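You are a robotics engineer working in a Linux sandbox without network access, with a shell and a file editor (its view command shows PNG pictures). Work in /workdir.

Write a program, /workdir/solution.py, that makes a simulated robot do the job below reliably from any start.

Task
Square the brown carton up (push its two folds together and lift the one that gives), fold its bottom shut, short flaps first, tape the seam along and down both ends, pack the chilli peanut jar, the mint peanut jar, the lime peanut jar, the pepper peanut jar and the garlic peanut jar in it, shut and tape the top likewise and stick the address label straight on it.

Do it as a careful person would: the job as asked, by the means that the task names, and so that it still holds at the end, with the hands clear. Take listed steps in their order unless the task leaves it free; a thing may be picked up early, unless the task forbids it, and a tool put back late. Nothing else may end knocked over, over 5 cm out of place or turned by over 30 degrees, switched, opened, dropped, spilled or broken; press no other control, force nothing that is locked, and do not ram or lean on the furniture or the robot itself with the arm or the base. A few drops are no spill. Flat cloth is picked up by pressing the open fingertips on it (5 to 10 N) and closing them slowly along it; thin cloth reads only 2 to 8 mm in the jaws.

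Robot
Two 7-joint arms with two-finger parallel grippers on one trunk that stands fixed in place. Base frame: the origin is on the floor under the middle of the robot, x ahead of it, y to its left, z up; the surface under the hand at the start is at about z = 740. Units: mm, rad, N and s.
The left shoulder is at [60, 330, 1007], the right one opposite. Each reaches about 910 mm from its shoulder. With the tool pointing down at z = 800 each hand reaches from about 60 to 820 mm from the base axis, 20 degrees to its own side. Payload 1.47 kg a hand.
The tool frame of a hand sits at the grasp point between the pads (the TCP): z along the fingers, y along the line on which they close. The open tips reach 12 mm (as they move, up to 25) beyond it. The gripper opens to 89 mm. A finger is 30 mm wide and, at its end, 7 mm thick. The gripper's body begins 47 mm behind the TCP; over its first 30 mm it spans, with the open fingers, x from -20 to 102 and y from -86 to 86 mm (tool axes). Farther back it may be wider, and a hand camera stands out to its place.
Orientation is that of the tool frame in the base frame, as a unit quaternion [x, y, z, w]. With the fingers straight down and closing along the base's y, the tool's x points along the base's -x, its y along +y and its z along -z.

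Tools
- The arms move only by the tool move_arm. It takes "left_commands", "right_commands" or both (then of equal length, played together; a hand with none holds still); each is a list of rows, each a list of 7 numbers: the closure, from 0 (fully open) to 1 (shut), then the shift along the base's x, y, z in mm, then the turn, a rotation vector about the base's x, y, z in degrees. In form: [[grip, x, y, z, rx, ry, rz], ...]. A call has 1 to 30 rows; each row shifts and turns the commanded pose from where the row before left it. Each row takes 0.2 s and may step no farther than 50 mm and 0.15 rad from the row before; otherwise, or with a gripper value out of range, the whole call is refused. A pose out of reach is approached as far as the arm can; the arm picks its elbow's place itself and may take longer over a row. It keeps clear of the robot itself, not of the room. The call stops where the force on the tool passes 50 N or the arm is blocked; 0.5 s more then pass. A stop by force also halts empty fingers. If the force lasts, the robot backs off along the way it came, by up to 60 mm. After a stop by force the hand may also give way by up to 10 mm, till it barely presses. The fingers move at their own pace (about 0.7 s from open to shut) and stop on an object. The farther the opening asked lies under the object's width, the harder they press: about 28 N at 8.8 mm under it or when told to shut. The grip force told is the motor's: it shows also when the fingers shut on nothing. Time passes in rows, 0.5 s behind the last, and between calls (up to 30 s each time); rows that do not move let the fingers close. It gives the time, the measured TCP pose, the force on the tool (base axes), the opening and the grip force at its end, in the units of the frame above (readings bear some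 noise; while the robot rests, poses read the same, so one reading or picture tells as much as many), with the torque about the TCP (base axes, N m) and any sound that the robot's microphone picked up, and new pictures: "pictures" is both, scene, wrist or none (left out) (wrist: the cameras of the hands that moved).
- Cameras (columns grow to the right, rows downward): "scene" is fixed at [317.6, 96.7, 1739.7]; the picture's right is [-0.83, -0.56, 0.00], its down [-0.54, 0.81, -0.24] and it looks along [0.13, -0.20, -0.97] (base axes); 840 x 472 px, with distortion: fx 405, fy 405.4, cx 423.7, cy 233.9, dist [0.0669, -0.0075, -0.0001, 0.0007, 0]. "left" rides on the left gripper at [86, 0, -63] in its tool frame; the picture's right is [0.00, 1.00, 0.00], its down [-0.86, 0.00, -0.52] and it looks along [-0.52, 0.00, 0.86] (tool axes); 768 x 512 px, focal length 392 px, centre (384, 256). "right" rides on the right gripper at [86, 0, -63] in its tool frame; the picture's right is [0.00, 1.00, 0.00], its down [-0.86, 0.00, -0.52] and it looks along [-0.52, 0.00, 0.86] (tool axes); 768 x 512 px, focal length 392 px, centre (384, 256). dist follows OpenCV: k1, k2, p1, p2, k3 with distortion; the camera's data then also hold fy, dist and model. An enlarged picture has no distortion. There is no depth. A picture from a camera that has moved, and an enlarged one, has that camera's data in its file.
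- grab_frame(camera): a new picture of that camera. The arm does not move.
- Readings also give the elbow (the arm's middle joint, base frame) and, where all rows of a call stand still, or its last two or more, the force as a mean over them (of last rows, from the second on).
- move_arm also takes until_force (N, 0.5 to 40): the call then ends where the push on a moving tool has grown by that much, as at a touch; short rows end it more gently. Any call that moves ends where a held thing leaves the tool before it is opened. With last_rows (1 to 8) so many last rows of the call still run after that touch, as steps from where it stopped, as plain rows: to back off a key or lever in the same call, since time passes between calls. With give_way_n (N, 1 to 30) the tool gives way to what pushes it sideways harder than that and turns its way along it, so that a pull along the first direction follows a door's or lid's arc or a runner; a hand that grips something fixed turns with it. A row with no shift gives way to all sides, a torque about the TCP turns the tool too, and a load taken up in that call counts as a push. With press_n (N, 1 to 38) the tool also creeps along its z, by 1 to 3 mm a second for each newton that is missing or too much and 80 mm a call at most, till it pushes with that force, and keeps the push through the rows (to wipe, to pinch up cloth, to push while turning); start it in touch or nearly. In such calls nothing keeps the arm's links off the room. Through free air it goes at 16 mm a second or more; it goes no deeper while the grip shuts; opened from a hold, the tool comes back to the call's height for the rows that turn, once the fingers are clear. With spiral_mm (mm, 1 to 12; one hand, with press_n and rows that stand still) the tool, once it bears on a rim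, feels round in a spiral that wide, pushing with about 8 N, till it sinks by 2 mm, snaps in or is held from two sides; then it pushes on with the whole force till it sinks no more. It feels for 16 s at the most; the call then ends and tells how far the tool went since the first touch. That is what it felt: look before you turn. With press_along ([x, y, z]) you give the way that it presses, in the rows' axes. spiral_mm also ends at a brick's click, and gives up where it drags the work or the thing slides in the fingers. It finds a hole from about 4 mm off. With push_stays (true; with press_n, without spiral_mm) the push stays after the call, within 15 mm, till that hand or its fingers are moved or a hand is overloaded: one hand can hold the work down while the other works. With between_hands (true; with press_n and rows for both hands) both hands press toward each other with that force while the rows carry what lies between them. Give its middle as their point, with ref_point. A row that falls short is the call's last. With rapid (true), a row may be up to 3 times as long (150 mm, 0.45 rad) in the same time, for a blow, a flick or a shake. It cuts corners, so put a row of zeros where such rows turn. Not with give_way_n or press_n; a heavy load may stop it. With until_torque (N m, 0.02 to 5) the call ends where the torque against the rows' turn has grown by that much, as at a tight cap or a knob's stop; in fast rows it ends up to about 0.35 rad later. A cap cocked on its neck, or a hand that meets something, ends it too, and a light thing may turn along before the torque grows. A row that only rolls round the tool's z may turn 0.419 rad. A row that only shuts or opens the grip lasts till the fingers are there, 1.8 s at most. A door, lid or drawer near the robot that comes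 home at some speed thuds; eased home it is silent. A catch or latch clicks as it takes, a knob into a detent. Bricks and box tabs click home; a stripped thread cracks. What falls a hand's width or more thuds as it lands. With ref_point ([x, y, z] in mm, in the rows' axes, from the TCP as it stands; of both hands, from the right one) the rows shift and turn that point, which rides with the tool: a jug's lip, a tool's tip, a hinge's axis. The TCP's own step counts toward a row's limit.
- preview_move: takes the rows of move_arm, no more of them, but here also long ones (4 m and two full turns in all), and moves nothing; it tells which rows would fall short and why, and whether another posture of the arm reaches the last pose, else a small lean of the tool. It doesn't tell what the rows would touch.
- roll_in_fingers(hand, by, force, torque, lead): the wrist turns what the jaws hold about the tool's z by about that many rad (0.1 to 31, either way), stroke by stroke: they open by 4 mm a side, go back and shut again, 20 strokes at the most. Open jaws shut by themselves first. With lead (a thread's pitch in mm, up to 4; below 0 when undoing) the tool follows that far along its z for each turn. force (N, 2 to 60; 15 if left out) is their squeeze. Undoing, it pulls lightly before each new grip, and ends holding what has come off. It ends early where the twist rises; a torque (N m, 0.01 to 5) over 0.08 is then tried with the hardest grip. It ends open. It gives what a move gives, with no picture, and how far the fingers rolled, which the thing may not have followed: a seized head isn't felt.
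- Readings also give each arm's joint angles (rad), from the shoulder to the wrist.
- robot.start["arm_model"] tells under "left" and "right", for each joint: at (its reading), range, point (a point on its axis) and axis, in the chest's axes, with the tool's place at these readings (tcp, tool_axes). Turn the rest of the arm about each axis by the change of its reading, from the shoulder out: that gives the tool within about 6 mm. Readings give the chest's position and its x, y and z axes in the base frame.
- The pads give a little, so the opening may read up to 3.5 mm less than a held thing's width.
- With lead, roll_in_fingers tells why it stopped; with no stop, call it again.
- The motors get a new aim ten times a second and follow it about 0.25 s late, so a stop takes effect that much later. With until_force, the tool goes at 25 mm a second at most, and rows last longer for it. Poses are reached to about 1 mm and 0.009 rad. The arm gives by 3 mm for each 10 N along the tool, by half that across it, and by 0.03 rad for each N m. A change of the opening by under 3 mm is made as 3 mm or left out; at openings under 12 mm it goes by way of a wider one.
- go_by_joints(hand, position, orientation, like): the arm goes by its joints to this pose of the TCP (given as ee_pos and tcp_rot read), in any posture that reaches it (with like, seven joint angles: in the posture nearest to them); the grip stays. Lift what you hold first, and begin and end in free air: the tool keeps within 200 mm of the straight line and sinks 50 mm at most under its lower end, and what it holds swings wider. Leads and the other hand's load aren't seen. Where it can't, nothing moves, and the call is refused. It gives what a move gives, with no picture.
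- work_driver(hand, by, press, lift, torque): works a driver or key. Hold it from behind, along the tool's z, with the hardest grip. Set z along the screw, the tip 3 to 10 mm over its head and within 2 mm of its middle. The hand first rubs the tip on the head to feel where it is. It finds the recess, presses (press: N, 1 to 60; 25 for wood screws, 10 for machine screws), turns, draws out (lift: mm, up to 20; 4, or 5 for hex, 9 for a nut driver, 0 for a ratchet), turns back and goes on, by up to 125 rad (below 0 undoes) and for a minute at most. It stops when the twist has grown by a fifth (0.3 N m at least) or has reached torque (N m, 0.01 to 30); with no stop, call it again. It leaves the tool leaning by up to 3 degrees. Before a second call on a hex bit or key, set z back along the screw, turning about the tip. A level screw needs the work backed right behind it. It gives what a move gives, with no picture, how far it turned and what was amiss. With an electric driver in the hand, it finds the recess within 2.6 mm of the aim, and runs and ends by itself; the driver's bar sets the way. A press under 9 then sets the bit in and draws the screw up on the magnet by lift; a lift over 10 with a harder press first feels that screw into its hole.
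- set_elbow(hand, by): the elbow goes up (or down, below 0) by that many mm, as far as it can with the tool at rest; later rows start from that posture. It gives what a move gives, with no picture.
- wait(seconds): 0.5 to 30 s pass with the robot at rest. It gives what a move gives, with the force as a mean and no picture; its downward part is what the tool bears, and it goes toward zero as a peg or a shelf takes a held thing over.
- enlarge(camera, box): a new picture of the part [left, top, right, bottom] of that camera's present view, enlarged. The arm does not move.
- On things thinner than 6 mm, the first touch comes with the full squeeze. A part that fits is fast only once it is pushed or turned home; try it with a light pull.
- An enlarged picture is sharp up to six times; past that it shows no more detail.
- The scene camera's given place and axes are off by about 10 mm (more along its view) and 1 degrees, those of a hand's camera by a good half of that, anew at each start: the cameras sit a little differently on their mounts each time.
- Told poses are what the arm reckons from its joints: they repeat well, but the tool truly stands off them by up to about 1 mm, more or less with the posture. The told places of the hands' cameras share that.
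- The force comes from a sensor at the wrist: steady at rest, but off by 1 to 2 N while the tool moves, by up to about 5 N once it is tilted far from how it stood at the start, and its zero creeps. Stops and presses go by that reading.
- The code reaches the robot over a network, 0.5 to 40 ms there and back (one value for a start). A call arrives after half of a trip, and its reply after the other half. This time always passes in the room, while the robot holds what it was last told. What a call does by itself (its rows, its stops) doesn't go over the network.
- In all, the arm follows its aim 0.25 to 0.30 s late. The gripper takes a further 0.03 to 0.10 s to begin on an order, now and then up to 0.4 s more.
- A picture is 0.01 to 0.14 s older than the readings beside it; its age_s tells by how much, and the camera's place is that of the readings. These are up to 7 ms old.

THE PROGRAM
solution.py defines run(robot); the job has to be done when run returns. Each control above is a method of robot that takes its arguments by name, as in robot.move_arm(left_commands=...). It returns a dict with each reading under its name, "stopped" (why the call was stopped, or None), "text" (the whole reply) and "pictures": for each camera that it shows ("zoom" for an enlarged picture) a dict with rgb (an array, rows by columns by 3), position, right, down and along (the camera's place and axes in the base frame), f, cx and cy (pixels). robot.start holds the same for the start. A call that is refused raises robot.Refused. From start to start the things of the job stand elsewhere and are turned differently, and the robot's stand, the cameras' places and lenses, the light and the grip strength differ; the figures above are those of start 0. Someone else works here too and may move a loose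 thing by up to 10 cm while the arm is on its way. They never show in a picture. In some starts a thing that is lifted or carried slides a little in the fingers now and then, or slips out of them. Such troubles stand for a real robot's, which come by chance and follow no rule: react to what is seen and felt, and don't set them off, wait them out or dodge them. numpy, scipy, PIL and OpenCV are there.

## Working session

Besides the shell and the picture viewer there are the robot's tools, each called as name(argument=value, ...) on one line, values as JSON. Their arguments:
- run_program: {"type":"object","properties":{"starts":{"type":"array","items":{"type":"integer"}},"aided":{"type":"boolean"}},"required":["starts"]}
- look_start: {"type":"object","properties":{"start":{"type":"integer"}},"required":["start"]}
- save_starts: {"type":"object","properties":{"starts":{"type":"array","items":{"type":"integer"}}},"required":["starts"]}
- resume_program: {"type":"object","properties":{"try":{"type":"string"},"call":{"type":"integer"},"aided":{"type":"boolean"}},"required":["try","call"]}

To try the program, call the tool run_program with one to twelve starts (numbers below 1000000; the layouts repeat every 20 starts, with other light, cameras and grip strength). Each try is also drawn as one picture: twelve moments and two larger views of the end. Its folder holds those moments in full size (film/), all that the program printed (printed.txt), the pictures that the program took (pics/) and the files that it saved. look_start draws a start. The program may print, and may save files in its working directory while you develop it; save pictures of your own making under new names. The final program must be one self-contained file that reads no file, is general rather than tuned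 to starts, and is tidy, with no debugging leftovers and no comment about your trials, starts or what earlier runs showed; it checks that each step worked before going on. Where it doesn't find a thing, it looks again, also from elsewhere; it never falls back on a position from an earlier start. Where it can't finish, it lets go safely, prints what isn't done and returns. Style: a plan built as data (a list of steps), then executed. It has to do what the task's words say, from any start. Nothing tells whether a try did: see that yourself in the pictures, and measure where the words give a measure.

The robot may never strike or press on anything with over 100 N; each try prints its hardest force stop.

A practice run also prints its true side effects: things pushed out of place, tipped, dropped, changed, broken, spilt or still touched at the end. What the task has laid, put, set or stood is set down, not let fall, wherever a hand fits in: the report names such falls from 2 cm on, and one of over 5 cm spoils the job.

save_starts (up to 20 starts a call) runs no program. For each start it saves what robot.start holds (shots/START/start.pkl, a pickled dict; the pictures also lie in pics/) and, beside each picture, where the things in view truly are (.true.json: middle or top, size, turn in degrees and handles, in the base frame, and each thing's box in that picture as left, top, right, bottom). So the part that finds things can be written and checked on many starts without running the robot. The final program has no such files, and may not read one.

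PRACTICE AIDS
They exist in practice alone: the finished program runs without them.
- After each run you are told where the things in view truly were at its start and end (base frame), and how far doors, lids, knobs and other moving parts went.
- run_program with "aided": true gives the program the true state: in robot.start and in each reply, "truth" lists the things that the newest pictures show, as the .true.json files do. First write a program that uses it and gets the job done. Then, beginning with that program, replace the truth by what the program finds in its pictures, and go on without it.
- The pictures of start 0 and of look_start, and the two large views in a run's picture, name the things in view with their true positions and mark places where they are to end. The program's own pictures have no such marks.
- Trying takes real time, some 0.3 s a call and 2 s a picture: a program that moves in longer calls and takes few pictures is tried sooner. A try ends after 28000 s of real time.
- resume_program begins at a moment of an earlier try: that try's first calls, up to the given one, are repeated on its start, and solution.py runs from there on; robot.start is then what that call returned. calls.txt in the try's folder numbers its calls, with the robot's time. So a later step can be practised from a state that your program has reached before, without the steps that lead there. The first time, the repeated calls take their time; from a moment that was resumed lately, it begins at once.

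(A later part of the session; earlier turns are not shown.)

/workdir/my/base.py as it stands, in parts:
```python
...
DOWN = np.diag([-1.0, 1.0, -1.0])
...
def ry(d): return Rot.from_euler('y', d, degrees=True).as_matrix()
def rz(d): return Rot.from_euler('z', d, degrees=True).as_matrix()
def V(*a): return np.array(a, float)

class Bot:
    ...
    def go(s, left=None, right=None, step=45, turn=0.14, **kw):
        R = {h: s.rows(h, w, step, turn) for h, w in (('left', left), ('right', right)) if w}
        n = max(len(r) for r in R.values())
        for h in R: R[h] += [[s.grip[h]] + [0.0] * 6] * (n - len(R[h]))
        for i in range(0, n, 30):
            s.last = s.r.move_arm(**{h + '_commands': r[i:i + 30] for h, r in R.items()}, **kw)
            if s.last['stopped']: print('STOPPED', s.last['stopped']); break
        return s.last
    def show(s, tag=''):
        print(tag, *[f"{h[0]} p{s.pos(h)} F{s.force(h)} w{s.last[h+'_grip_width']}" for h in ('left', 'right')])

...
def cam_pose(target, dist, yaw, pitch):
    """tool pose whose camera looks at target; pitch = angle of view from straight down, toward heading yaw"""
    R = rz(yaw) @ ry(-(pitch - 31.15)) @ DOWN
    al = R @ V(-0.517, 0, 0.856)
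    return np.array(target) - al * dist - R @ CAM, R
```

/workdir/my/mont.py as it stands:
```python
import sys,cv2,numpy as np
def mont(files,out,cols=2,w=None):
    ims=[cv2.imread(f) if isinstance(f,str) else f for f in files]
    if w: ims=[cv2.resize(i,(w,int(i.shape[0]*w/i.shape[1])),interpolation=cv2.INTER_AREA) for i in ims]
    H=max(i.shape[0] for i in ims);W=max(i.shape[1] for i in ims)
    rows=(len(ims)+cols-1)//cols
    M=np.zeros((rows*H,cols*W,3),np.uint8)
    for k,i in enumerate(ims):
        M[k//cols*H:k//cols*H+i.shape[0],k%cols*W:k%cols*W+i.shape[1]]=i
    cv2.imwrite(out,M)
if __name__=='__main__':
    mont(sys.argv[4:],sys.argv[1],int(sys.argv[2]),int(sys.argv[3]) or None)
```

View /workdir/my/b.png

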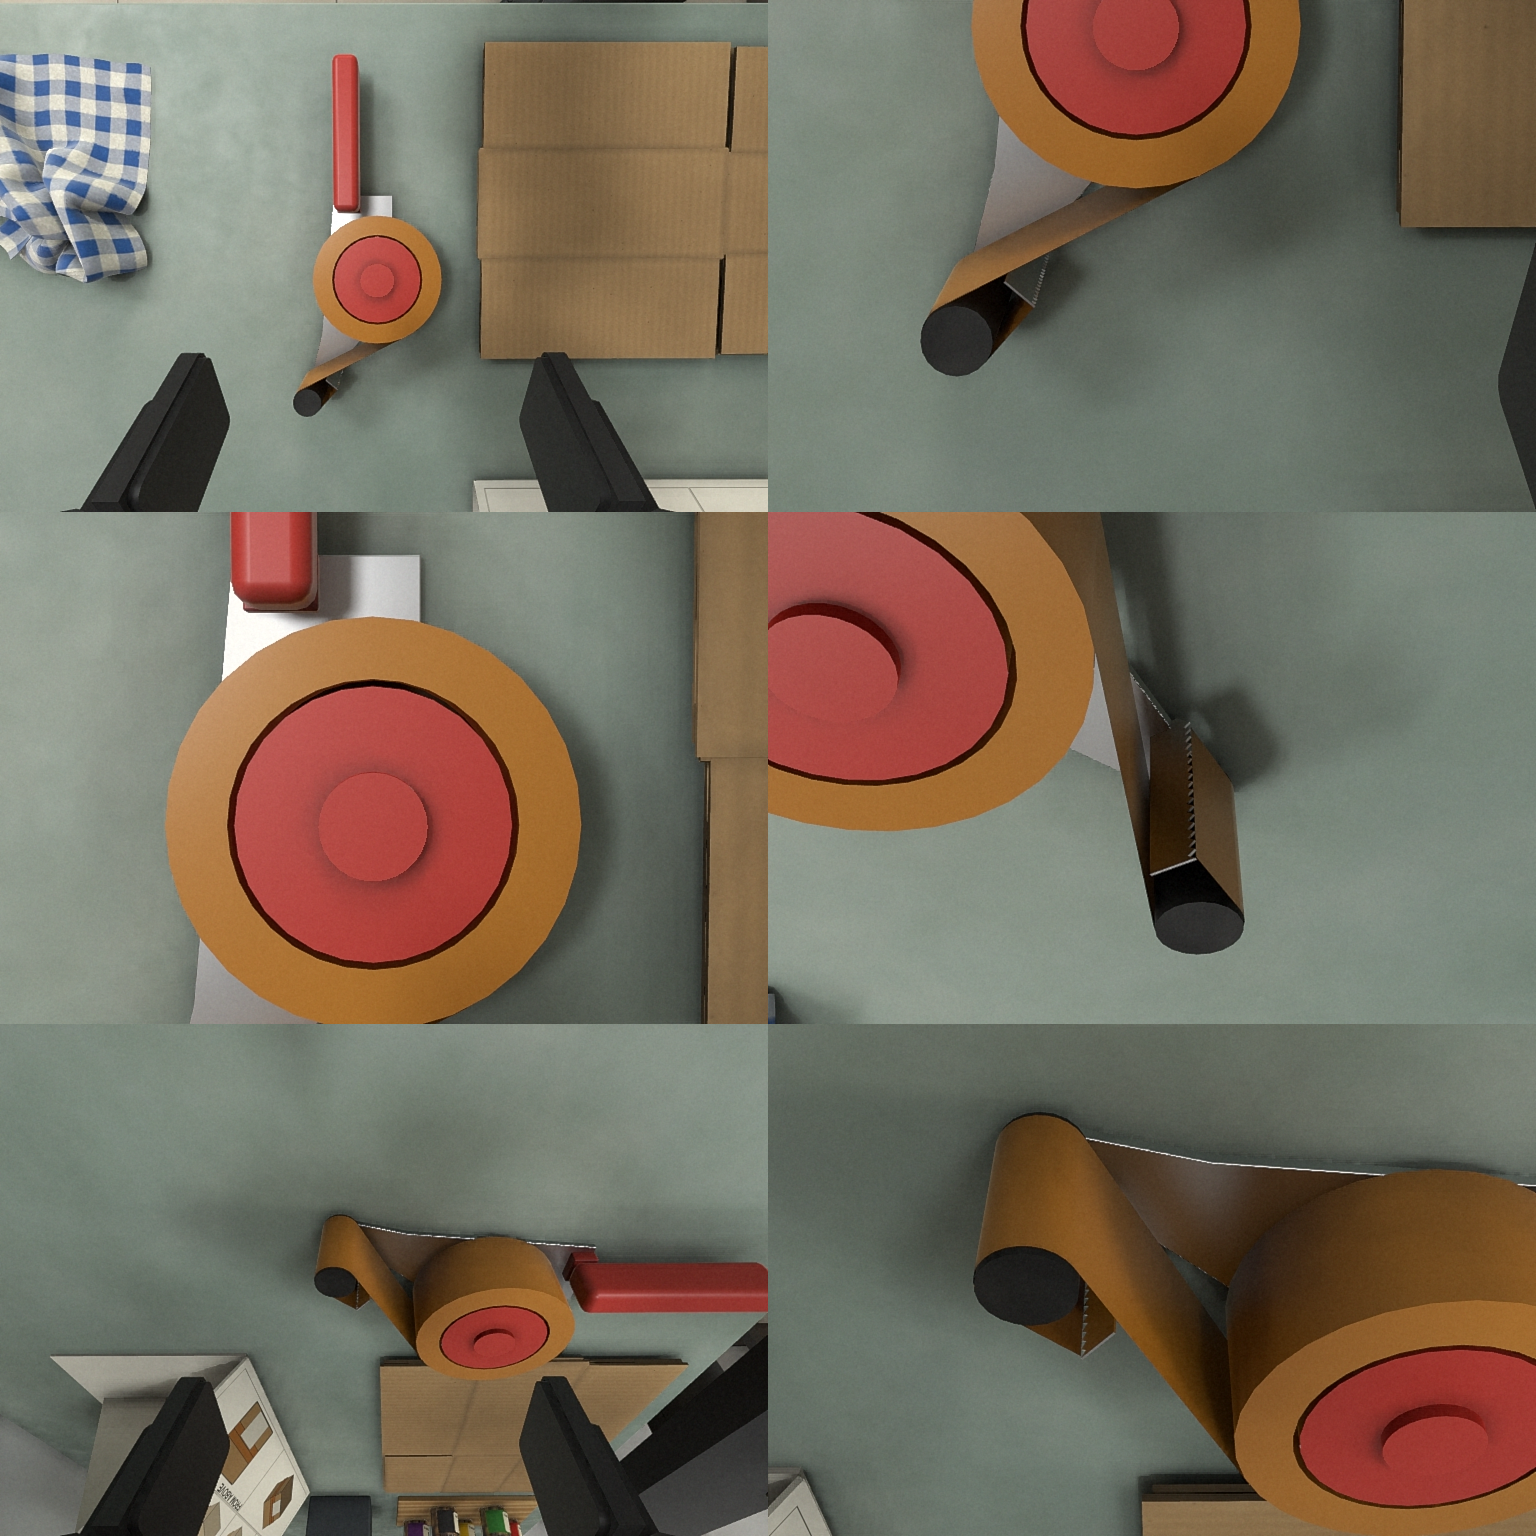

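View /workdir/runs/003_start15/pics/016_scene.png

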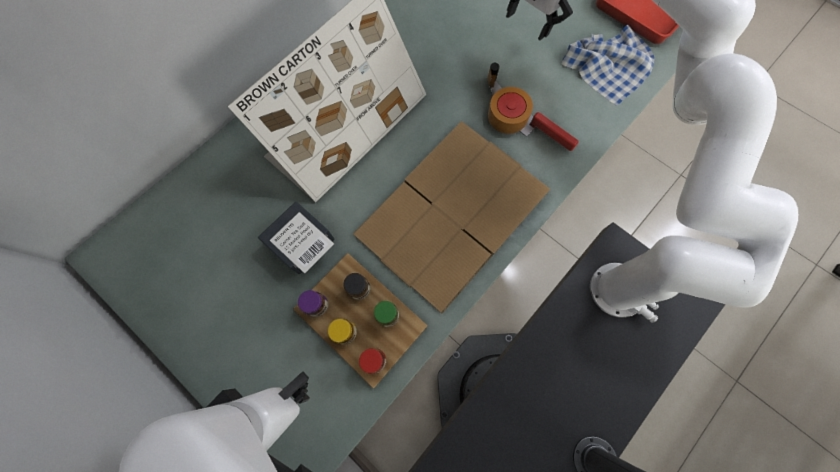

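View /workdir/runs/003_start15/film.png

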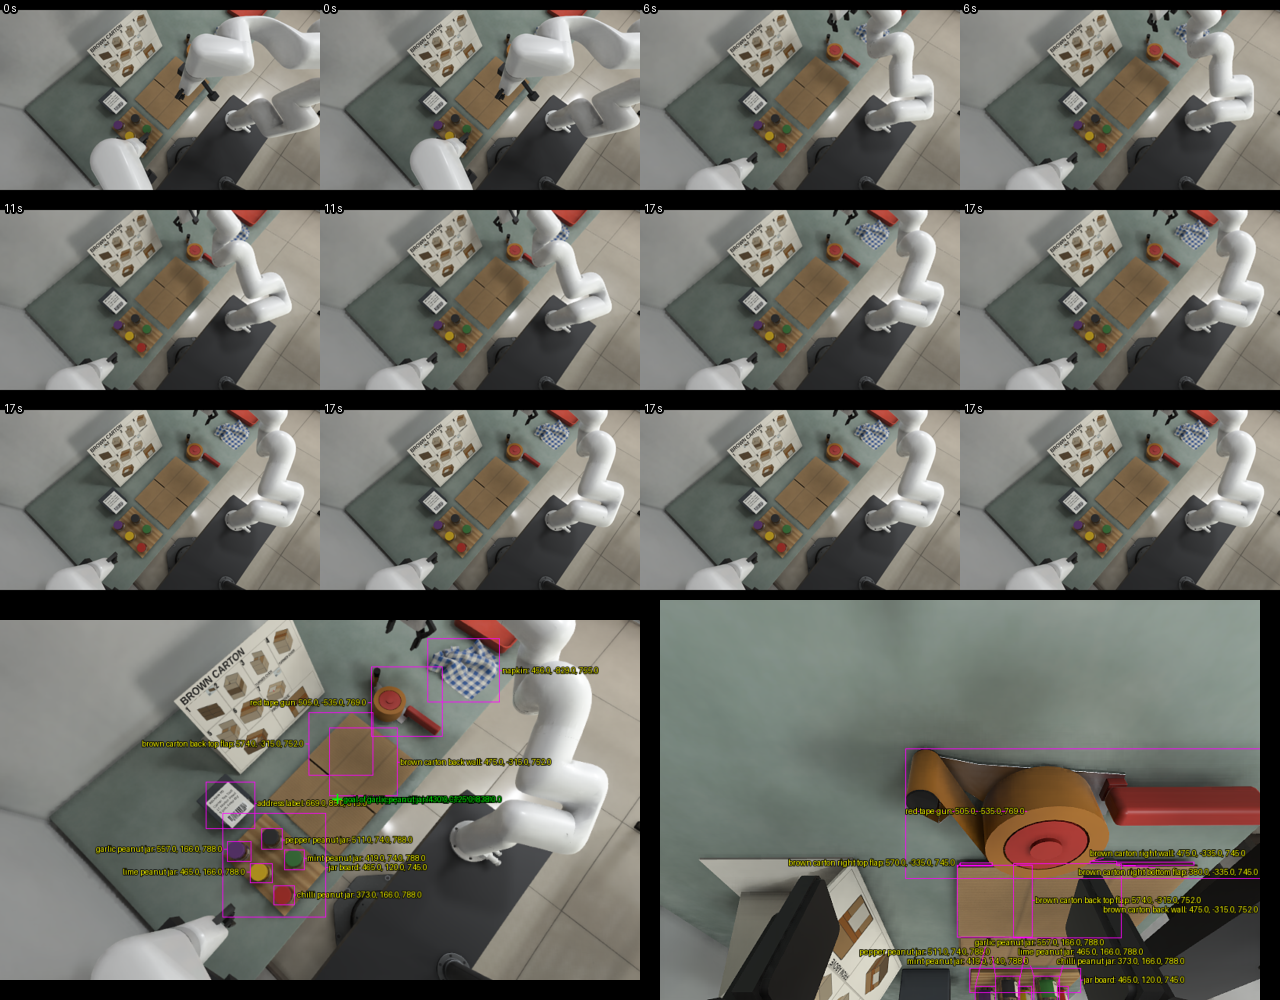

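```bash
cd /workdir; cat > my/dev.py <<'E'

import time as _time
KNOWN = ('time:', 'left_', 'right_', 'chest', 'left joints allow', 'right joints allow')
class Log:
    """development wrapper: numbers the calls and prints what is unusual in the replies"""
    def __init__(s, robot, quiet=False):
        s._r = robot; s.n = 0; s.start = robot.start; s.Refused = robot.Refused; s.quiet = quiet; s.truth = {}; s.t0=_time.time()
        s._take(robot.start)
    def _take(s, r):
        s.seen = []
        for t in r.get('truth', []) or []:
            s.truth[t['name']] = t; s.seen.append(t['name'])
    def __getattr__(s, name):
        f = getattr(s._r, name)
        def call(**kw):
            r = f(**kw); s.n += 1; s._take(r)
            extra = [l for l in r['text'].split('\n') if l and not l.startswith(KNOWN)]
            if extra and name not in ('enlarge','grab_frame'): print(f'   [{s.n} {name}]', ' | '.join(extra)[:600])
            return r
        return call
    def carton(s):
        T = s.truth; c = T.get('brown carton')
        o = f"   carton {c['centre']} yaw {c['yaw']} tilt {c['tilt']} " if c else ''
        for n in s.seen:
            t = T[n]
            if 'now' in t: o += ' ' + ''.join(w[0].upper() + (w[1] if w in ('back','bottom') else '') for w in n.split()[2:]) + f"={t['now']:.0f}"
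        print(o)
E
cat my/base.py my/dev.py > solution.py; cat >> solution.py <<'E'
def run(robot):
    robot=Log(robot)
    b = Bot(robot)
    R=ry(0)@DOWN
    b.go(left=[(V(450,120,950),DOWN)], right=[cam_pose(V(450,120,1040),330,90,80)][:0] or [(V(450,-250,1000),DOWN)])
    p,R=cam_pose(V(430,120,1060),360,90,85)
    b.last = robot.go_by_joints(hand='right',position=list(p),orientation=list(Rot.from_matrix(R).as_quat()))
    robot.grab_frame(camera='right')
    b.grip['left']=1
    b.go(left=[(None,rz(90)@DOWN)]); b.show()
    robot.grab_frame(camera='right')
    b.grip['left']=0
    b.go(left=[(None,None)]*6); b.show()
    robot.grab_frame(camera='right')
    b.grip['left']=1
    b.go(left=[(V(450,330,900),rz(90)@DOWN),(V(450,330,790),None)]); b.show()
    r=b.go(left=[(V(450,330,750),None)],until_force=3,step=5); b.show(); print(r['text'])
    for k in range(3):
        b.last=robot.move_arm(left_commands=[[1,0,0,-2,0,0,0]]+[[1,0,0,0,0,0,0]]*3); b.show()
    for k in range(3):
        b.last=robot.move_arm(left_commands=[[1,0,0,0,0,0,0]]*3); b.show()
    b.last=robot.move_arm(left_commands=[[1,0,0,20,0,0,0]]*1); b.show()
    print(robot.preview_move(left_commands=[[1,300,0,0,0,0,0],[1,300,0,0,0,0,0]])['text'])
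    print(_time.time()-robot.t0)
E
```

```text
(no output)
```

run_program(starts=[15], aided=true)

```text
start 15: the program ran to its end; ended at 27 s after 17 calls; force stops 0; side effects: none; picture: runs/004_start15/film.png
truly, at the start (base frame, mm): brown carton middle [475.0, -125.0, 742.0], turned -90.0 degrees; chilli peanut jar middle [373.0, 166.0, 788.0], turned -99.0 degrees; brown carton inside top [430.0, -125.0, 838.0], turned -90.0 degrees; mint peanut jar middle [419.0, 74.0, 788.0], turned -90.0 degrees; lime peanut jar middle [465.0, 166.0, 788.0], turned -81.0 degrees; pepper peanut jar middle [511.0, 74.0, 788.0], turned -99.0 degrees; garlic peanut jar middle [557.0, 166.0, 788.0], turned -90.0 degrees; address label middle [669.0, 85.0, 815.0], turned -90.0 degrees; brown carton left bottom flap middle [380.0, -105.0, 749.0], turned to 0.0 degrees (shut 90.0, open 0.0); brown carton front bottom flap middle [376.0, -125.0, 742.0], turned to 0.0 degrees (shut 90.0, open 0.0); brown carton left wall middle [475.0, -105.0, 749.0], turned to 2.0 degrees (shut 90.0, open 0.0); jar board middle [465.0, 120.0, 745.0], turned -90.0 degrees; brown carton back bottom flap middle [376.0, -315.0, 752.0], turned to 0.0 degrees (shut 90.0, open 0.0); brown carton back wall middle [475.0, -315.0, 752.0], turned to 178.0 degrees (shut 90.0, open 0.0); brown carton left top flap middle [570.0, -105.0, 749.0], turned to 0.0 degrees (shut 90.0, open 0.0); brown carton front top flap middle [574.0, -125.0, 742.0], turned to 0.0 degrees (shut 90.0, open 0.0)
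truly, at the end (base frame, mm): brown carton middle [475.0, -125.0, 742.0], turned -90.0 degrees; chilli peanut jar middle [373.0, 166.0, 788.0], turned -99.0 degrees; brown carton inside top [430.0, -125.0, 838.0], turned -90.0 degrees; mint peanut jar middle [419.0, 74.0, 788.0], turned -90.0 degrees; lime peanut jar middle [465.0, 166.0, 788.0], turned -81.0 degrees; pepper peanut jar middle [511.0, 74.0, 788.0], turned -99.0 degrees; garlic peanut jar middle [557.0, 166.0, 788.0], turned -90.0 degrees; address label middle [669.0, 85.0, 815.0], turned -90.0 degrees; jar board middle [465.0, 120.0, 745.0], turned -90.0 degrees; label feeder middle [695.0, 85.0, 777.0], turned -90.0 degrees; brown carton left wall middle [475.0, -105.0, 749.0], turned to 2.0 degrees (shut 90.0, open 0.0); brown carton left bottom flap middle [380.0, -105.0, 749.0], turned to 0.0 degrees (shut 90.0, open 0.0); brown carton front bottom flap middle [376.0, -125.0, 742.0], turned to 0.0 degrees (shut 90.0, open 0.0); brown carton left top flap middle [570.0, -105.0, 749.0], turned to 0.0 degrees (shut 90.0, open 0.0); brown carton front top flap middle [574.0, -125.0, 742.0], turned to 0.0 degrees (shut 90.0, open 0.0); brown carton back wall middle [475.0, -315.0, 752.0], turned to 178.0 degrees (shut 90.0, open 0.0)
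truly, parts that move: brown carton left bottom flap turns from 90 (shut) to 0 (open) degrees: 0 at the start, 0 to 0 on the way, 0 at the end; brown carton front bottom flap turns from 90 (shut) to 0 (open) degrees: 0 at the start, 0 to 0 on the way, 0 at the end; brown carton left wall turns from 90 (shut) to 0 (open) degrees: 2 at the start, 2 to 2 on the way, 2 at the end; brown carton back bottom flap turns from 90 (shut) to 0 (open) degrees: 0 at the start, 0 to 0 on the way, 0 at the end; brown carton back wall turns from 90 (shut) to 0 (open) degrees: 178 at the start, 178 to 178 on the way, 178 at the end; brown carton left top flap turns from 90 (shut) to 0 (open) degrees: 0 at the start, 0 to 0 on the way, 0 at the end; brown carton front top flap turns from 90 (shut) to 0 (open) degrees: 0 at the start, 0 to 0 on the way, 0 at the end; brown carton back top flap turns from 90 (shut) to 0 (open) degrees: 0 at the start, 0 to 0 on the way, 0 at the end
-137.4 1123.7] F[0.4 0.2 1.1] w88.8
 l p[449.8 330.8 789.9] F[-0.1  0.1  0.1] w0.0 r p[ 429.8 -137.4 1123.7] F[0.3 0.1 1.4] w88.8
   [9 move_arm] stopped in row 7 (left hand): the force on the tool changed by as much as was asked; the commanded pose now lies on the row's line, as far along as the tool got
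STOPPED stopped in row 7 (left hand): the force on the tool changed by as much as was asked; the commanded pose now lies on the row's line, as far along as the tool got
 l p[450.1 330.  764.4] F[0.2 0.2 0.3] w0.0 r p[ 429.8 -137.2 1123.7] F[0.2 0.  1.4] w88.8
time: 18.3
left_ee_pos: [450.1, 330.0, 764.4]
left_tcp_rot: [-0.706, 0.708, 0.0, 0.0]
left_contact_force: [0.2, 0.2, 0.3]
left_wrist_torque: [-0.04, 0.02, 0.0]
left_grip_width: 0.0
left_finger_force: 22.9
left_joint angles: [0.182, 0.161, -0.173, 2.543, 0.065, 0.44, -1.621]
left_elbow: [158.1, 321.0, 1288.0]
right_ee_pos: [429.8, -137.2, 1123.7]
right_tcp_rot: [-0.63, 0.63, 0.319, 0.323]
right_contact_force: [0.2, 0.0, 1.4]
right_wrist_torque: [-0.17, 0.02, 0.04]
right_grip_width: 88.8
right_finger_force: 0.1
right_joint angles: [-0.08, -0.367, 0.072, 2.206, 0.983, 1.426, 1.337]
right_elbow: [4.8, -321.9, 1298.8]
left joints allow a turn about the tool's z of: [1.571, -5.411]
chest position: [0.1, -0.0, 1007.1]
chest axes: [[1.0, 0.0, 0.0], [0.0, 1.0, 0.0], [0.0, 0.0, 1.0]]
stopped in row 7 (left hand): the force on the tool changed by as much as was asked; the commanded pose now lies on the row's line, as far along as the tool got
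 l p[450.2 330.  764.4] F[-2.   0.4  5.5] w0.0 r p[ 429.7 -137.3 1123.7] F[0.2 0.2 1.5] w88.8
 l p[450.2 330.  764.4] F[-4.2  0.3 10.4] w0.0 r p[ 429.5 -137.4 1123.7] F[0.4 0.1 1.6] w88.8
 l p[450.2 330.  764.4] F[-6.1  0.2 15.5] w0.0 r p[ 429.4 -137.4 1123.8] F[0.3 0.2 1.5] w88.8
 l p[450.2 330.  764.4] F[-6.3  0.5 15.5] w0.0 r p[ 429.4 -137.4 1123.8] F[0.4 0.2 1.5] w88.8
 l p[450.2 330.  764.4] F[-6.3  0.4 15.3] w0.0 r p[ 429.4 -137.4 1123.8] F[0.4 0.2 1.6] w88.8
 l p[450.2 330.  764.4] F[-6.1  0.4 15.4] w0.0 r p[ 429.4 -137.4 1123.8] F[0.6 0.3 1.6] w88.8
 l p[449.7 329.3 777.8] F[ 0.   0.  -0.4] w0.0 r p[ 429.8 -137.3 1123.7] F[0.3 0.4 1.6] w88.8
   [17 preview_move] left hand would fall short: row 2 (row 2: the arm is stretched; short by 265.0 mm and 0.0 rad; no clear posture reaches the last pose from here)
left hand would fall short: row 2 (row 2: the arm is stretched; short by 265.0 mm and 0.0 rad; no clear posture reaches the last pose from here)
33.37354803085327
```

```bash
cd /workdir/runs/004_start15; head -12 printed.txt; ls pics | grep png; python3 ../../my/mont.py ../../my/b.png 2 0 $(ls pics/*_right.png | tail -3)
```

```text
 l p[449.8 119.5 949.4] F[0.  0.1 0. ] w0.0 r p[ 429.4 -137.4 1123.7] F[0.5 0.1 1.2] w88.8
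 l p[449.8 119.5 949.4] F[ 0.2  0.1 -0.2] w88.8 r p[ 429.4 -137.4 1123.7] F[0.4 0.2 1.1] w88.8
 l p[449.8 330.8 789.9] F[-0.1  0.1  0.1] w0.0 r p[ 429.8 -137.4 1123.7] F[0.3 0.1 1.4] w88.8
   [9 move_arm] stopped in row 7 (left hand): the force on the tool changed by as much as was asked; the commanded pose now lies on the row's line, as far along as the tool got
STOPPED stopped in row 7 (left hand): the force on the tool changed by as much as was asked; the commanded pose now lies on the row's line, as far along as the tool got
 l p[450.1 330.  764.4] F[0.2 0.2 0.3] w0.0 r p[ 429.8 -137.2 1123.7] F[0.2 0.  1.4] w88.8
time: 18.3
left_ee_pos: [450.1, 330.0, 764.4]
left_tcp_rot: [-0.706, 0.708, 0.0, 0.0]
left_contact_force: [0.2, 0.2, 0.3]
left_wrist_torque: [-0.04, 0.02, 0.0]
left_grip_width: 0.0
000_left.png
000_right.png
000_scene.png
004_right.png
006_right.png
009_right.png
```

View /workdir/my/b.png

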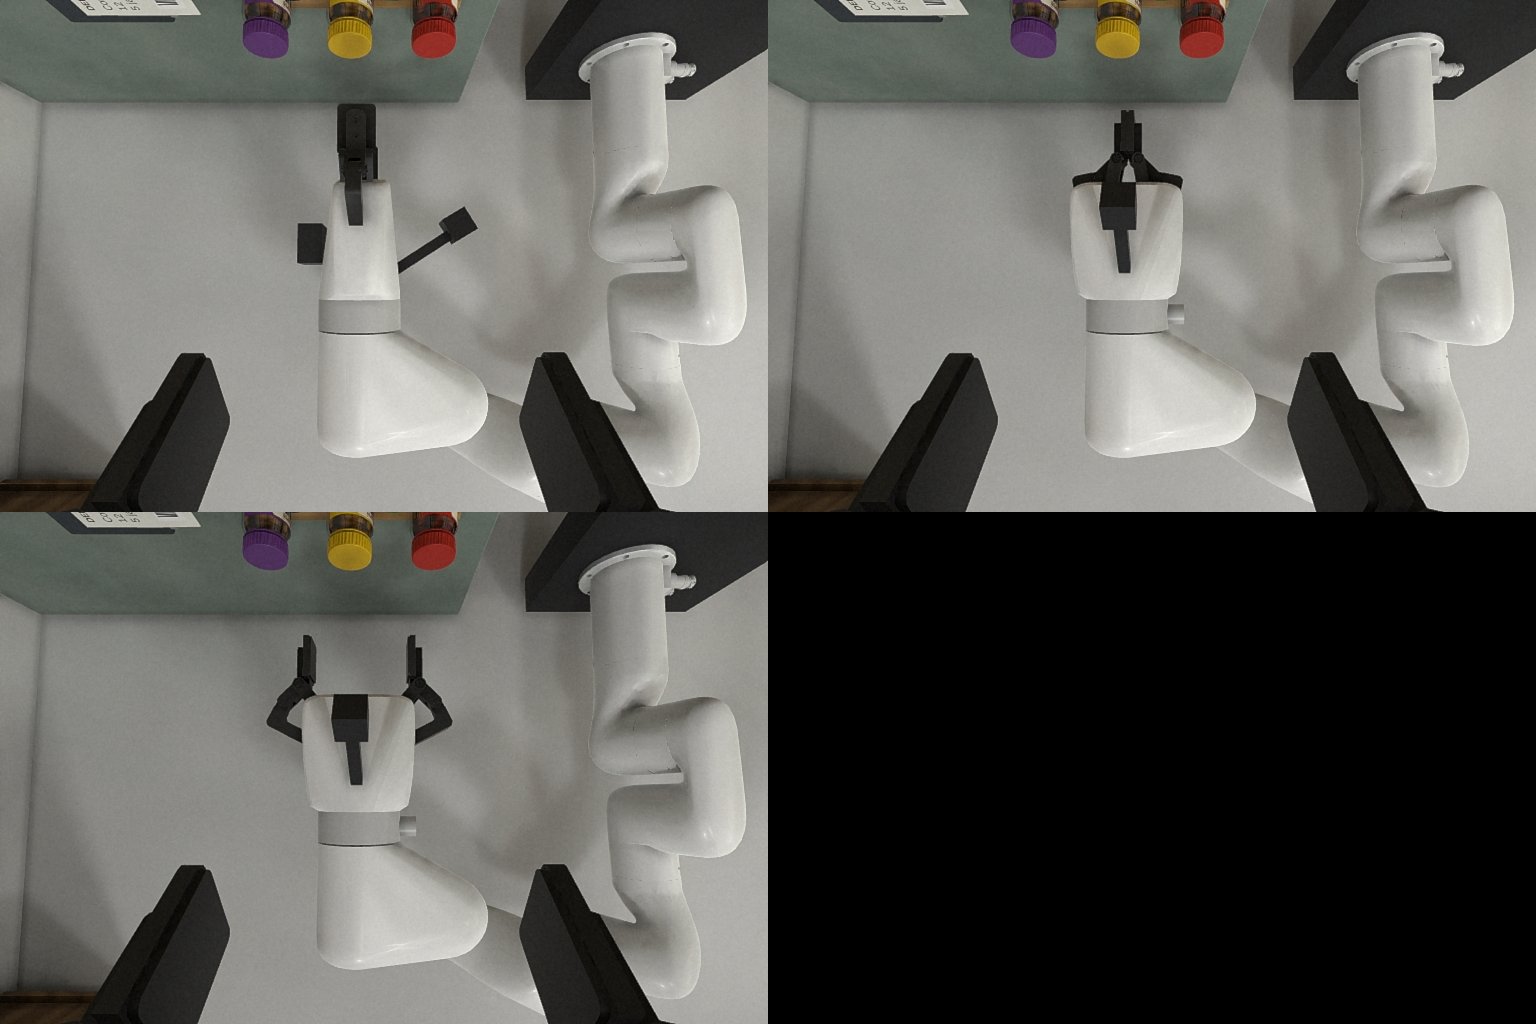

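```bash
cd /workdir; cat > my/cam.py <<'E'
import json,cv2,numpy as np
def load(path):
    path=path.replace('.png','').replace('.json','')
    d=json.load(open(path+'.json'))
    for k in ('position','right','down','along'): d[k]=np.array(d[k])
    d['rgb']=cv2.cvtColor(cv2.imread(path+'.png'),cv2.COLOR_BGR2RGB)
    return d
def ray(c,u,v):
    x=(u-c['cx'])/c['f']; y=(v-c['cy'])/c.get('fy',c['f'])
    if 'dist' in c:
        p=cv2.undistortPoints(np.array([[[x,y]]],float),np.eye(3),np.array(c['dist']))[0,0]; x,y=p
    return c['along']+x*c['right']+y*c['down']
def hit(c,u,v,val,ax=2):
    d=ray(c,u,v); return c['position']+d*(val-c['position'][ax])/d[ax]
def proj(c,P):
    q=np.atleast_2d(P)-c['position']; z=q@c['along']; x=q@c['right']/z; y=q@c['down']/z
    if 'dist' in c:
        k=c['dist']; r2=x*x+y*y; g=1+k[0]*r2+k[1]*r2*r2
        x,y=x*g+2*k[2]*x*y+k[3]*(r2+2*x*x),y*g+k[2]*(r2+2*y*y)+2*k[3]*x*y
    return np.stack([c['cx']+c['f']*x,c['cy']+c.get('fy',c['f'])*y],-1)
def ortho(c,o,eu,ev,W,H,s,grid=10):
    """plane o + u eu + v ev, u in 0..W, v in 0..H mm; s px per mm"""
    u,v=np.meshgrid(np.arange(int(W*s))/s,np.arange(int(H*s))/s)
    P=np.array(o)+u.reshape(-1,1)*np.array(eu)+v.reshape(-1,1)*np.array(ev)
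    p=proj(c,P).reshape(u.shape+(2,)).astype(np.float32)-0.5
    im=cv2.remap(c['rgb'][:,:,::-1].copy(),p[...,0],p[...,1],cv2.INTER_CUBIC)
    if grid:
        ov=im.copy()
        iu=np.argmax(np.abs(eu)); iv=np.argmax(np.abs(ev))
        for k in range(0,int(W),grid):
            cv2.line(ov,(int(k*s),0),(int(k*s),im.shape[0]),(255,255,0),1)
            if k%(2*grid)==0: cv2.putText(im,str(int(o[iu]+k*eu[iu])),(int(k*s)+2,12),0,0.4,(0,0,255),1);cv2.putText(ov,str(int(o[iu]+k*eu[iu])),(int(k*s)+2,12),0,0.4,(0,0,255),1)
        for k in range(0,int(H),grid):
            cv2.line(ov,(0,int(k*s)),(im.shape[1],int(k*s)),(255,255,0),1)
            if k%(2*grid)==0: cv2.putText(im,str(int(o[iv]+k*ev[iv])),(2,int(k*s)-2),0,0.4,(0,0,255),1);cv2.putText(ov,str(int(o[iv]+k*ev[iv])),(2,int(k*s)-2),0,0.4,(0,0,255),1)
        im=cv2.addWeighted(im,0.75,ov,0.25,0)
    return im
E
python3 - <<'E'
import sys; sys.path.insert(0,'my')
from cam import *; from mont import mont
ims=[]
for n in ('004','006','009'):
    c=load(f'runs/004_start15/pics/{n}_right')
    ims.append(ortho(c,(320,120,1250),(1,0,0),(0,0,-1),230,340,2.7))
mont(ims,'my/a.png',3)
c=load('runs/003_start15/pics/003_right')
a=ortho(c,(330,-470,789),(1,0,0),(0,-1,0),350,140,4.5)
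c=load('runs/003_start15/pics/004_zoom')
b=ortho(c,(330,-470,795),(1,0,0),(0,-1,0),350,140,4.5)
mont([a,b],'my/b.png',1)
E
```

```text
(no output)
```

View /workdir/my/a.png

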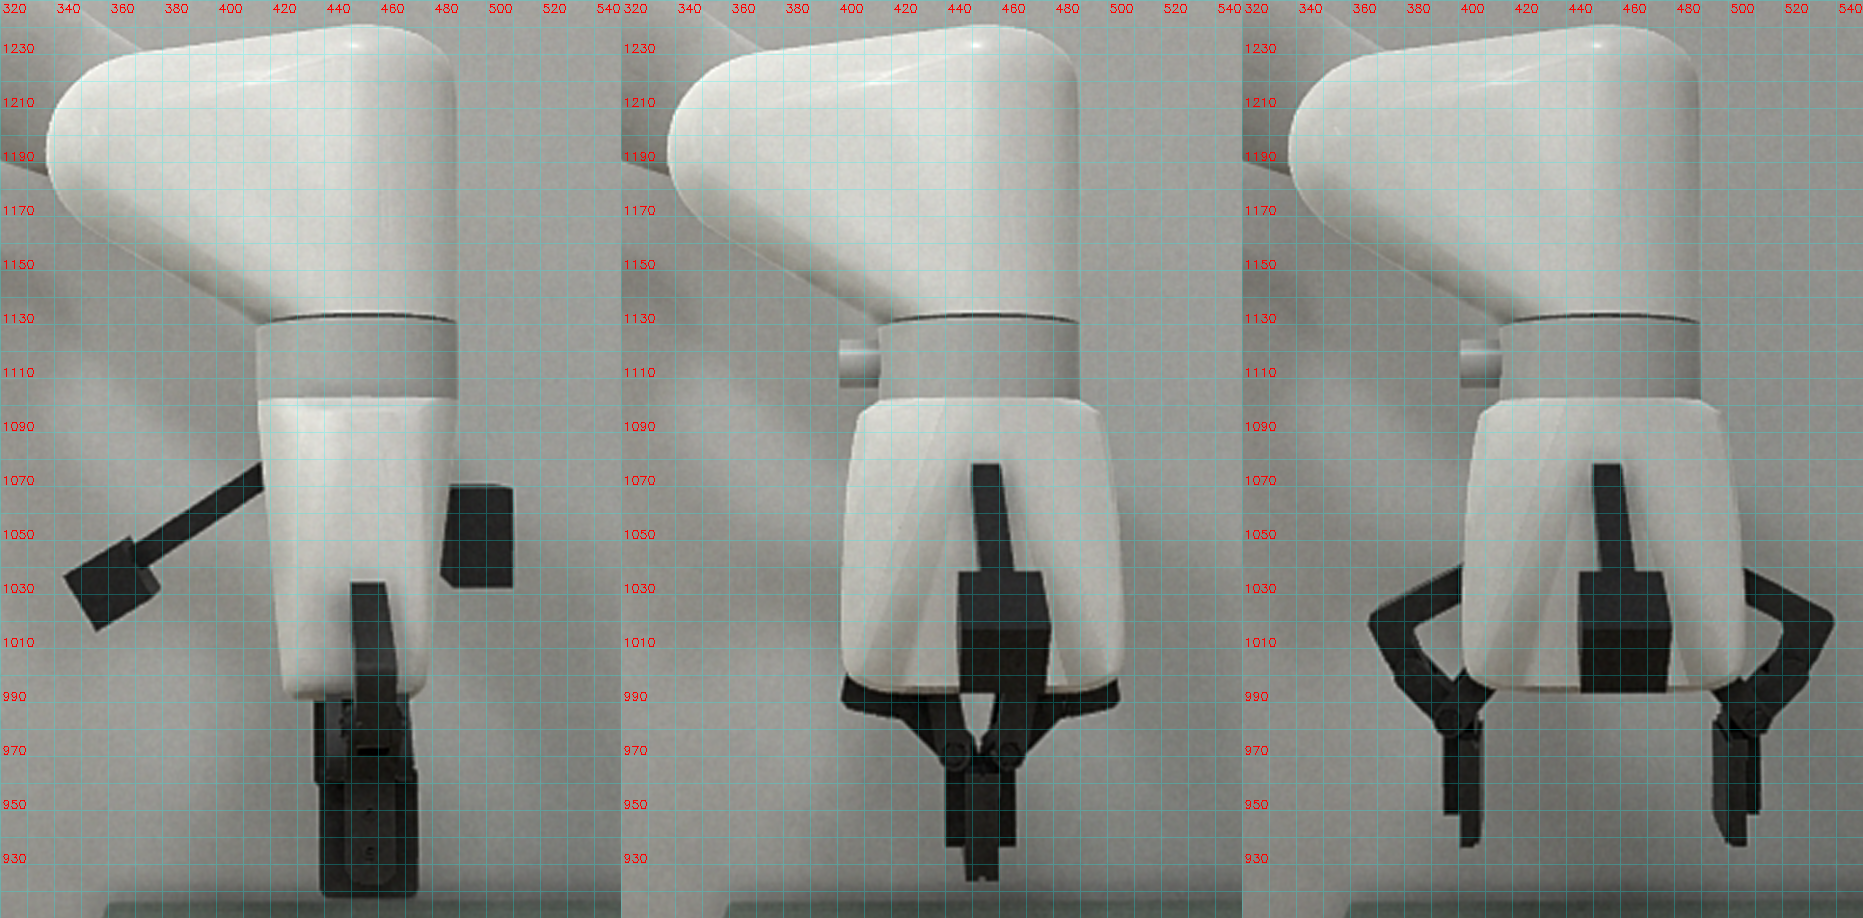

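View /workdir/my/b.png

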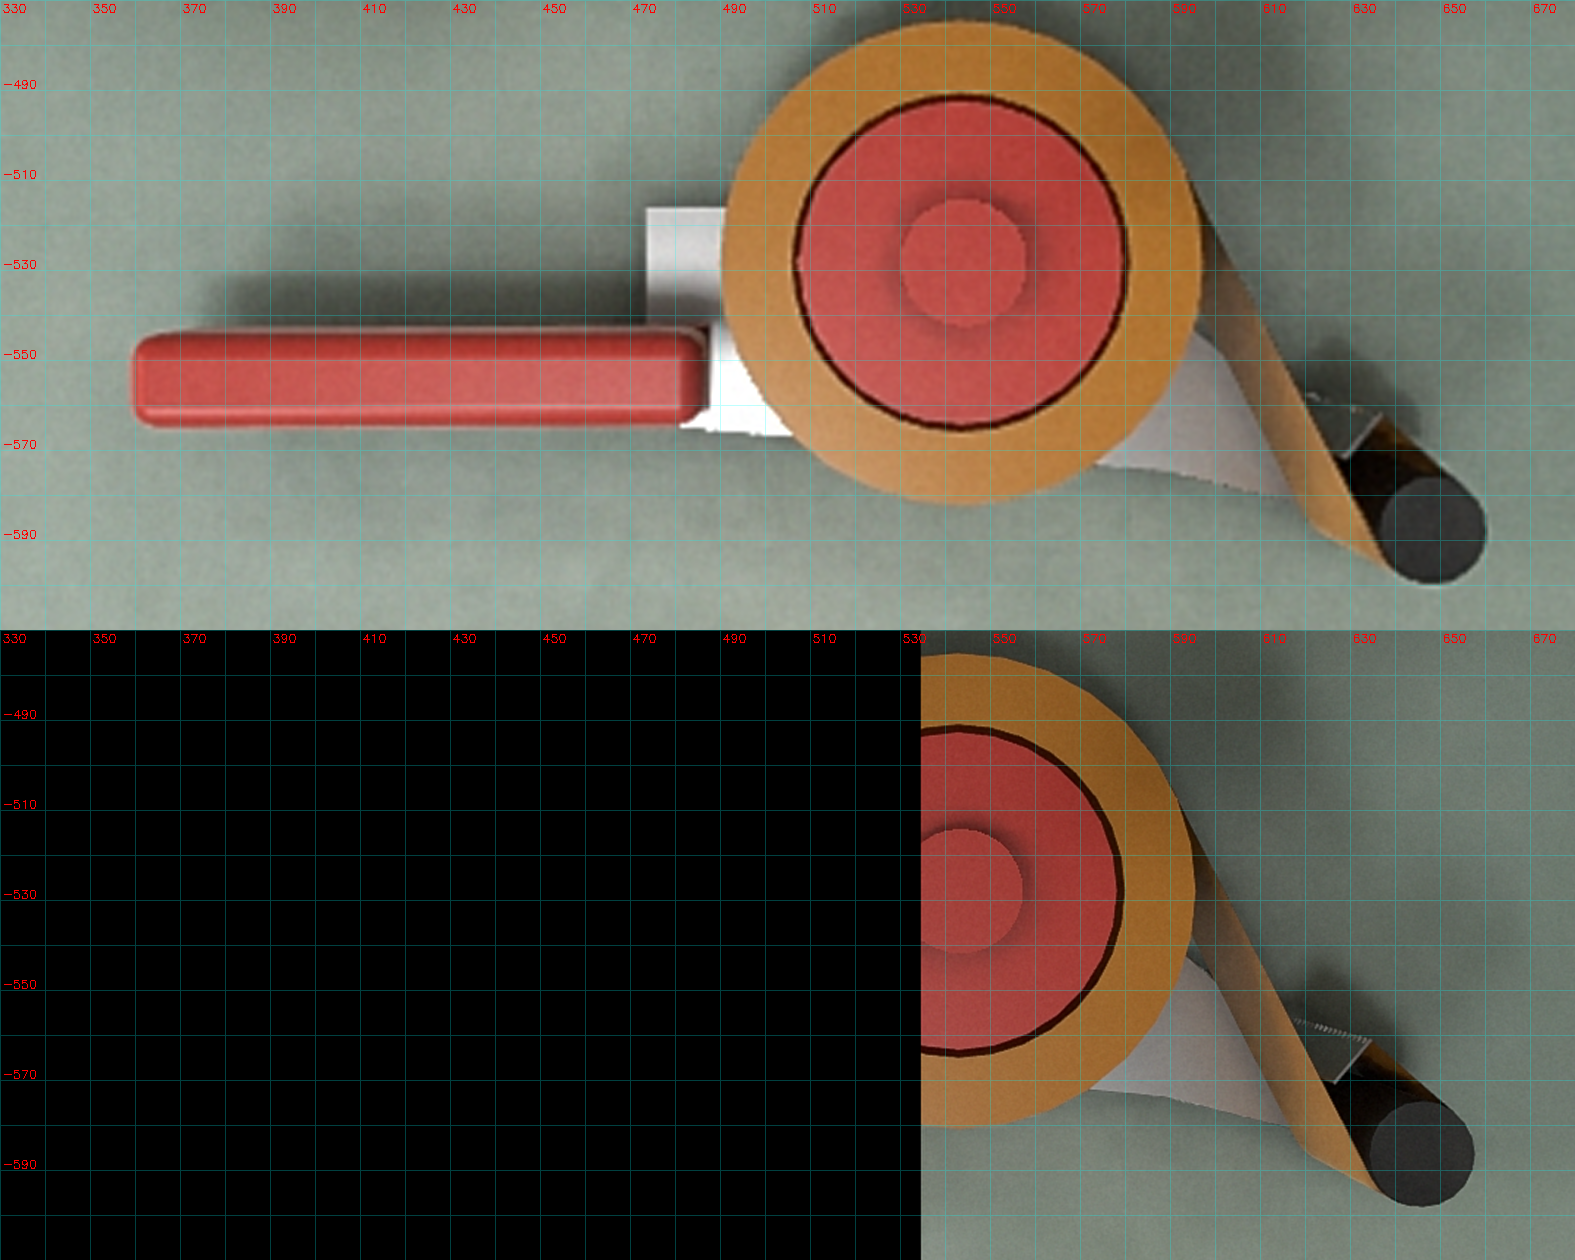

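```bash
cd /workdir; cat > my/base.py <<'E'
import numpy as np, cv2, json, pickle
from scipy.spatial.transform import Rotation as Rot

DOWN = np.diag([-1.0, 1.0, -1.0])
HANDS = ('left', 'right')
def rx(d): return Rot.from_euler('x', d, degrees=True).as_matrix()
def ry(d): return Rot.from_euler('y', d, degrees=True).as_matrix()
def rz(d): return Rot.from_euler('z', d, degrees=True).as_matrix()
def V(*a): return np.array(a, float)
def unit(a): return np.array(a, float) / np.linalg.norm(a)
def sind(a): return np.sin(np.radians(a))
def cosd(a): return np.cos(np.radians(a))
def frame(z, x):
    z = unit(z); x = unit(np.array(x, float) - z * (z @ np.array(x, float)))
    return np.stack([x, np.cross(z, x), z], 1)
np.set_printoptions(precision=1, suppress=True, linewidth=200)

class Bot:
    def __init__(s, robot):
        s.r = robot; s.last = robot.start
        s.grip = {h: float(np.clip(1 - robot.start[h + '_grip_width'] / 89, 0, 1)) for h in HANDS}
        s.cmd = {}; s.sync()
    def sync(s, *hs):
        for h in hs or HANDS: s.cmd[h] = (s.pos(h), s.rot(h))
    def pos(s, h): return np.array(s.last[h + '_ee_pos'])
    def rot(s, h): return Rot.from_quat(s.last[h + '_tcp_rot']).as_matrix()
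    def force(s, h): return np.array(s.last[h + '_contact_force'])
    def torque(s, h): return np.array(s.last[h + '_wrist_torque'])
    def go(s, left=None, right=None, step=45, turn=0.14, hold=0, **kw):
        ways = {h: w for h, w in (('left', left), ('right', right)) if w}
        m = max(len(w) for w in ways.values())
        rows = {h: [] for h in ways}; at = {h: s.cmd[h] for h in ways}; poses = {h: [] for h in ways}
        for k in range(m):
            seg = {}; n = 1
            for h, w in ways.items():
                p, R = at[h]; q, Q = w[k] if k < len(w) else (None, None)
                q = p if q is None else np.array(q, float); Q = R if Q is None else Q
                rv = Rot.from_matrix(Q @ R.T).as_rotvec()
                n = int(max(n, np.ceil(np.linalg.norm(q - p) / step), np.ceil(np.linalg.norm(rv) / turn)))
                seg[h] = (q - p, rv, p, R); at[h] = (q, Q)
            for h, (d, rv, p, R) in seg.items():
                rows[h] += [[float(x) for x in (s.grip[h], *(d / n), *np.degrees(rv / n))]] * n
                poses[h] += [(p + d * (i + 1) / n, Rot.from_rotvec(rv * (i + 1) / n).as_matrix() @ R) for i in range(n)]
        for h in ways:
            rows[h] += [[s.grip[h]] + [0.0] * 6] * hold; poses[h] += [at[h]] * hold
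        n = len(rows[h])
        for i in range(0, n, 30):
            s.last = s.r.move_arm(**{h + '_commands': r[i:i + 30] for h, r in rows.items()}, **kw)
            if s.last['stopped']:
                s.sync(*ways); break
            for h in ways: s.cmd[h] = poses[h][min(i + 29, n - 1)]
        return s.last
    def jgo(s, h, p, R, like=None):
        kw = {} if like is None else {'like': [float(x) for x in like]}
        s.last = s.r.go_by_joints(hand=h, position=[float(x) for x in p], orientation=[float(x) for x in Rot.from_matrix(R).as_quat()], **kw)
        s.cmd[h] = (np.array(p, float), R)
    def setgrip(s, h, g):
        s.grip[h] = g; return s.go(**{h: [(None, None)]})
    def show(s, tag='', hs=HANDS):
        print(tag, *[f"{h[0]} p{s.pos(h)} F{s.force(h)} T{np.round(s.torque(h)*100)} w{s.last[h+'_grip_width']}" for h in hs])

CAM = V(86, 0, -63)
def cam_pose(target, dist, yaw, pitch):
    R = rz(yaw) @ ry(-(pitch - 31.15)) @ DOWN
    al = R @ V(-0.517, 0, 0.856)
    return np.array(target) - al * dist - R @ CAM, R
def tip(p, R, off=(0, 0, 24.5)):
    return np.array(p, float) - R @ np.array(off, float), R
E
cat my/base.py my/dev.py > solution.py; cat >> solution.py <<'E'
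def run(robot):
    robot=Log(robot)
    b = Bot(robot)
    b.grip={'left':1,'right':1}
    RL=rz(90)@DOWN; RR=rz(-90)@DOWN
    RR=rz(-180)@DOWN
    b.go(left=[tip(V(465,0,900),RL),tip(V(465,0,741.5),RL)], right=[(V(475,-445,950),rz(-90)@DOWN),tip(V(475,-445,900),RR),tip(V(475,-445,741.5),RR)],pictures='scene'); b.show(); robot.carton()
    b.go(left=[tip(V(465,6,741.5),RL)],right=[tip(V(475,-435,741.5),RR)],step=5,pictures='wrist'); b.show(); robot.carton()
    y=-435
    for k in range(16):
        y+=2
        b.go(right=[tip(V(475,y,741.5),RR)],hold=2); b.show(y); robot.carton()
        if b.force('right')[1]<-12: break
    b.go(right=[(None,None)],pictures='both'); robot.carton()
    z=741.5
    for k in range(8):
        z+=5; y+=0.7
        b.go(right=[tip(V(475,y,z),RR)],hold=2); b.show(z); robot.carton()
    b.go(right=[(None,None)],pictures='both'); robot.carton()
E
```

```text
(no output)
```

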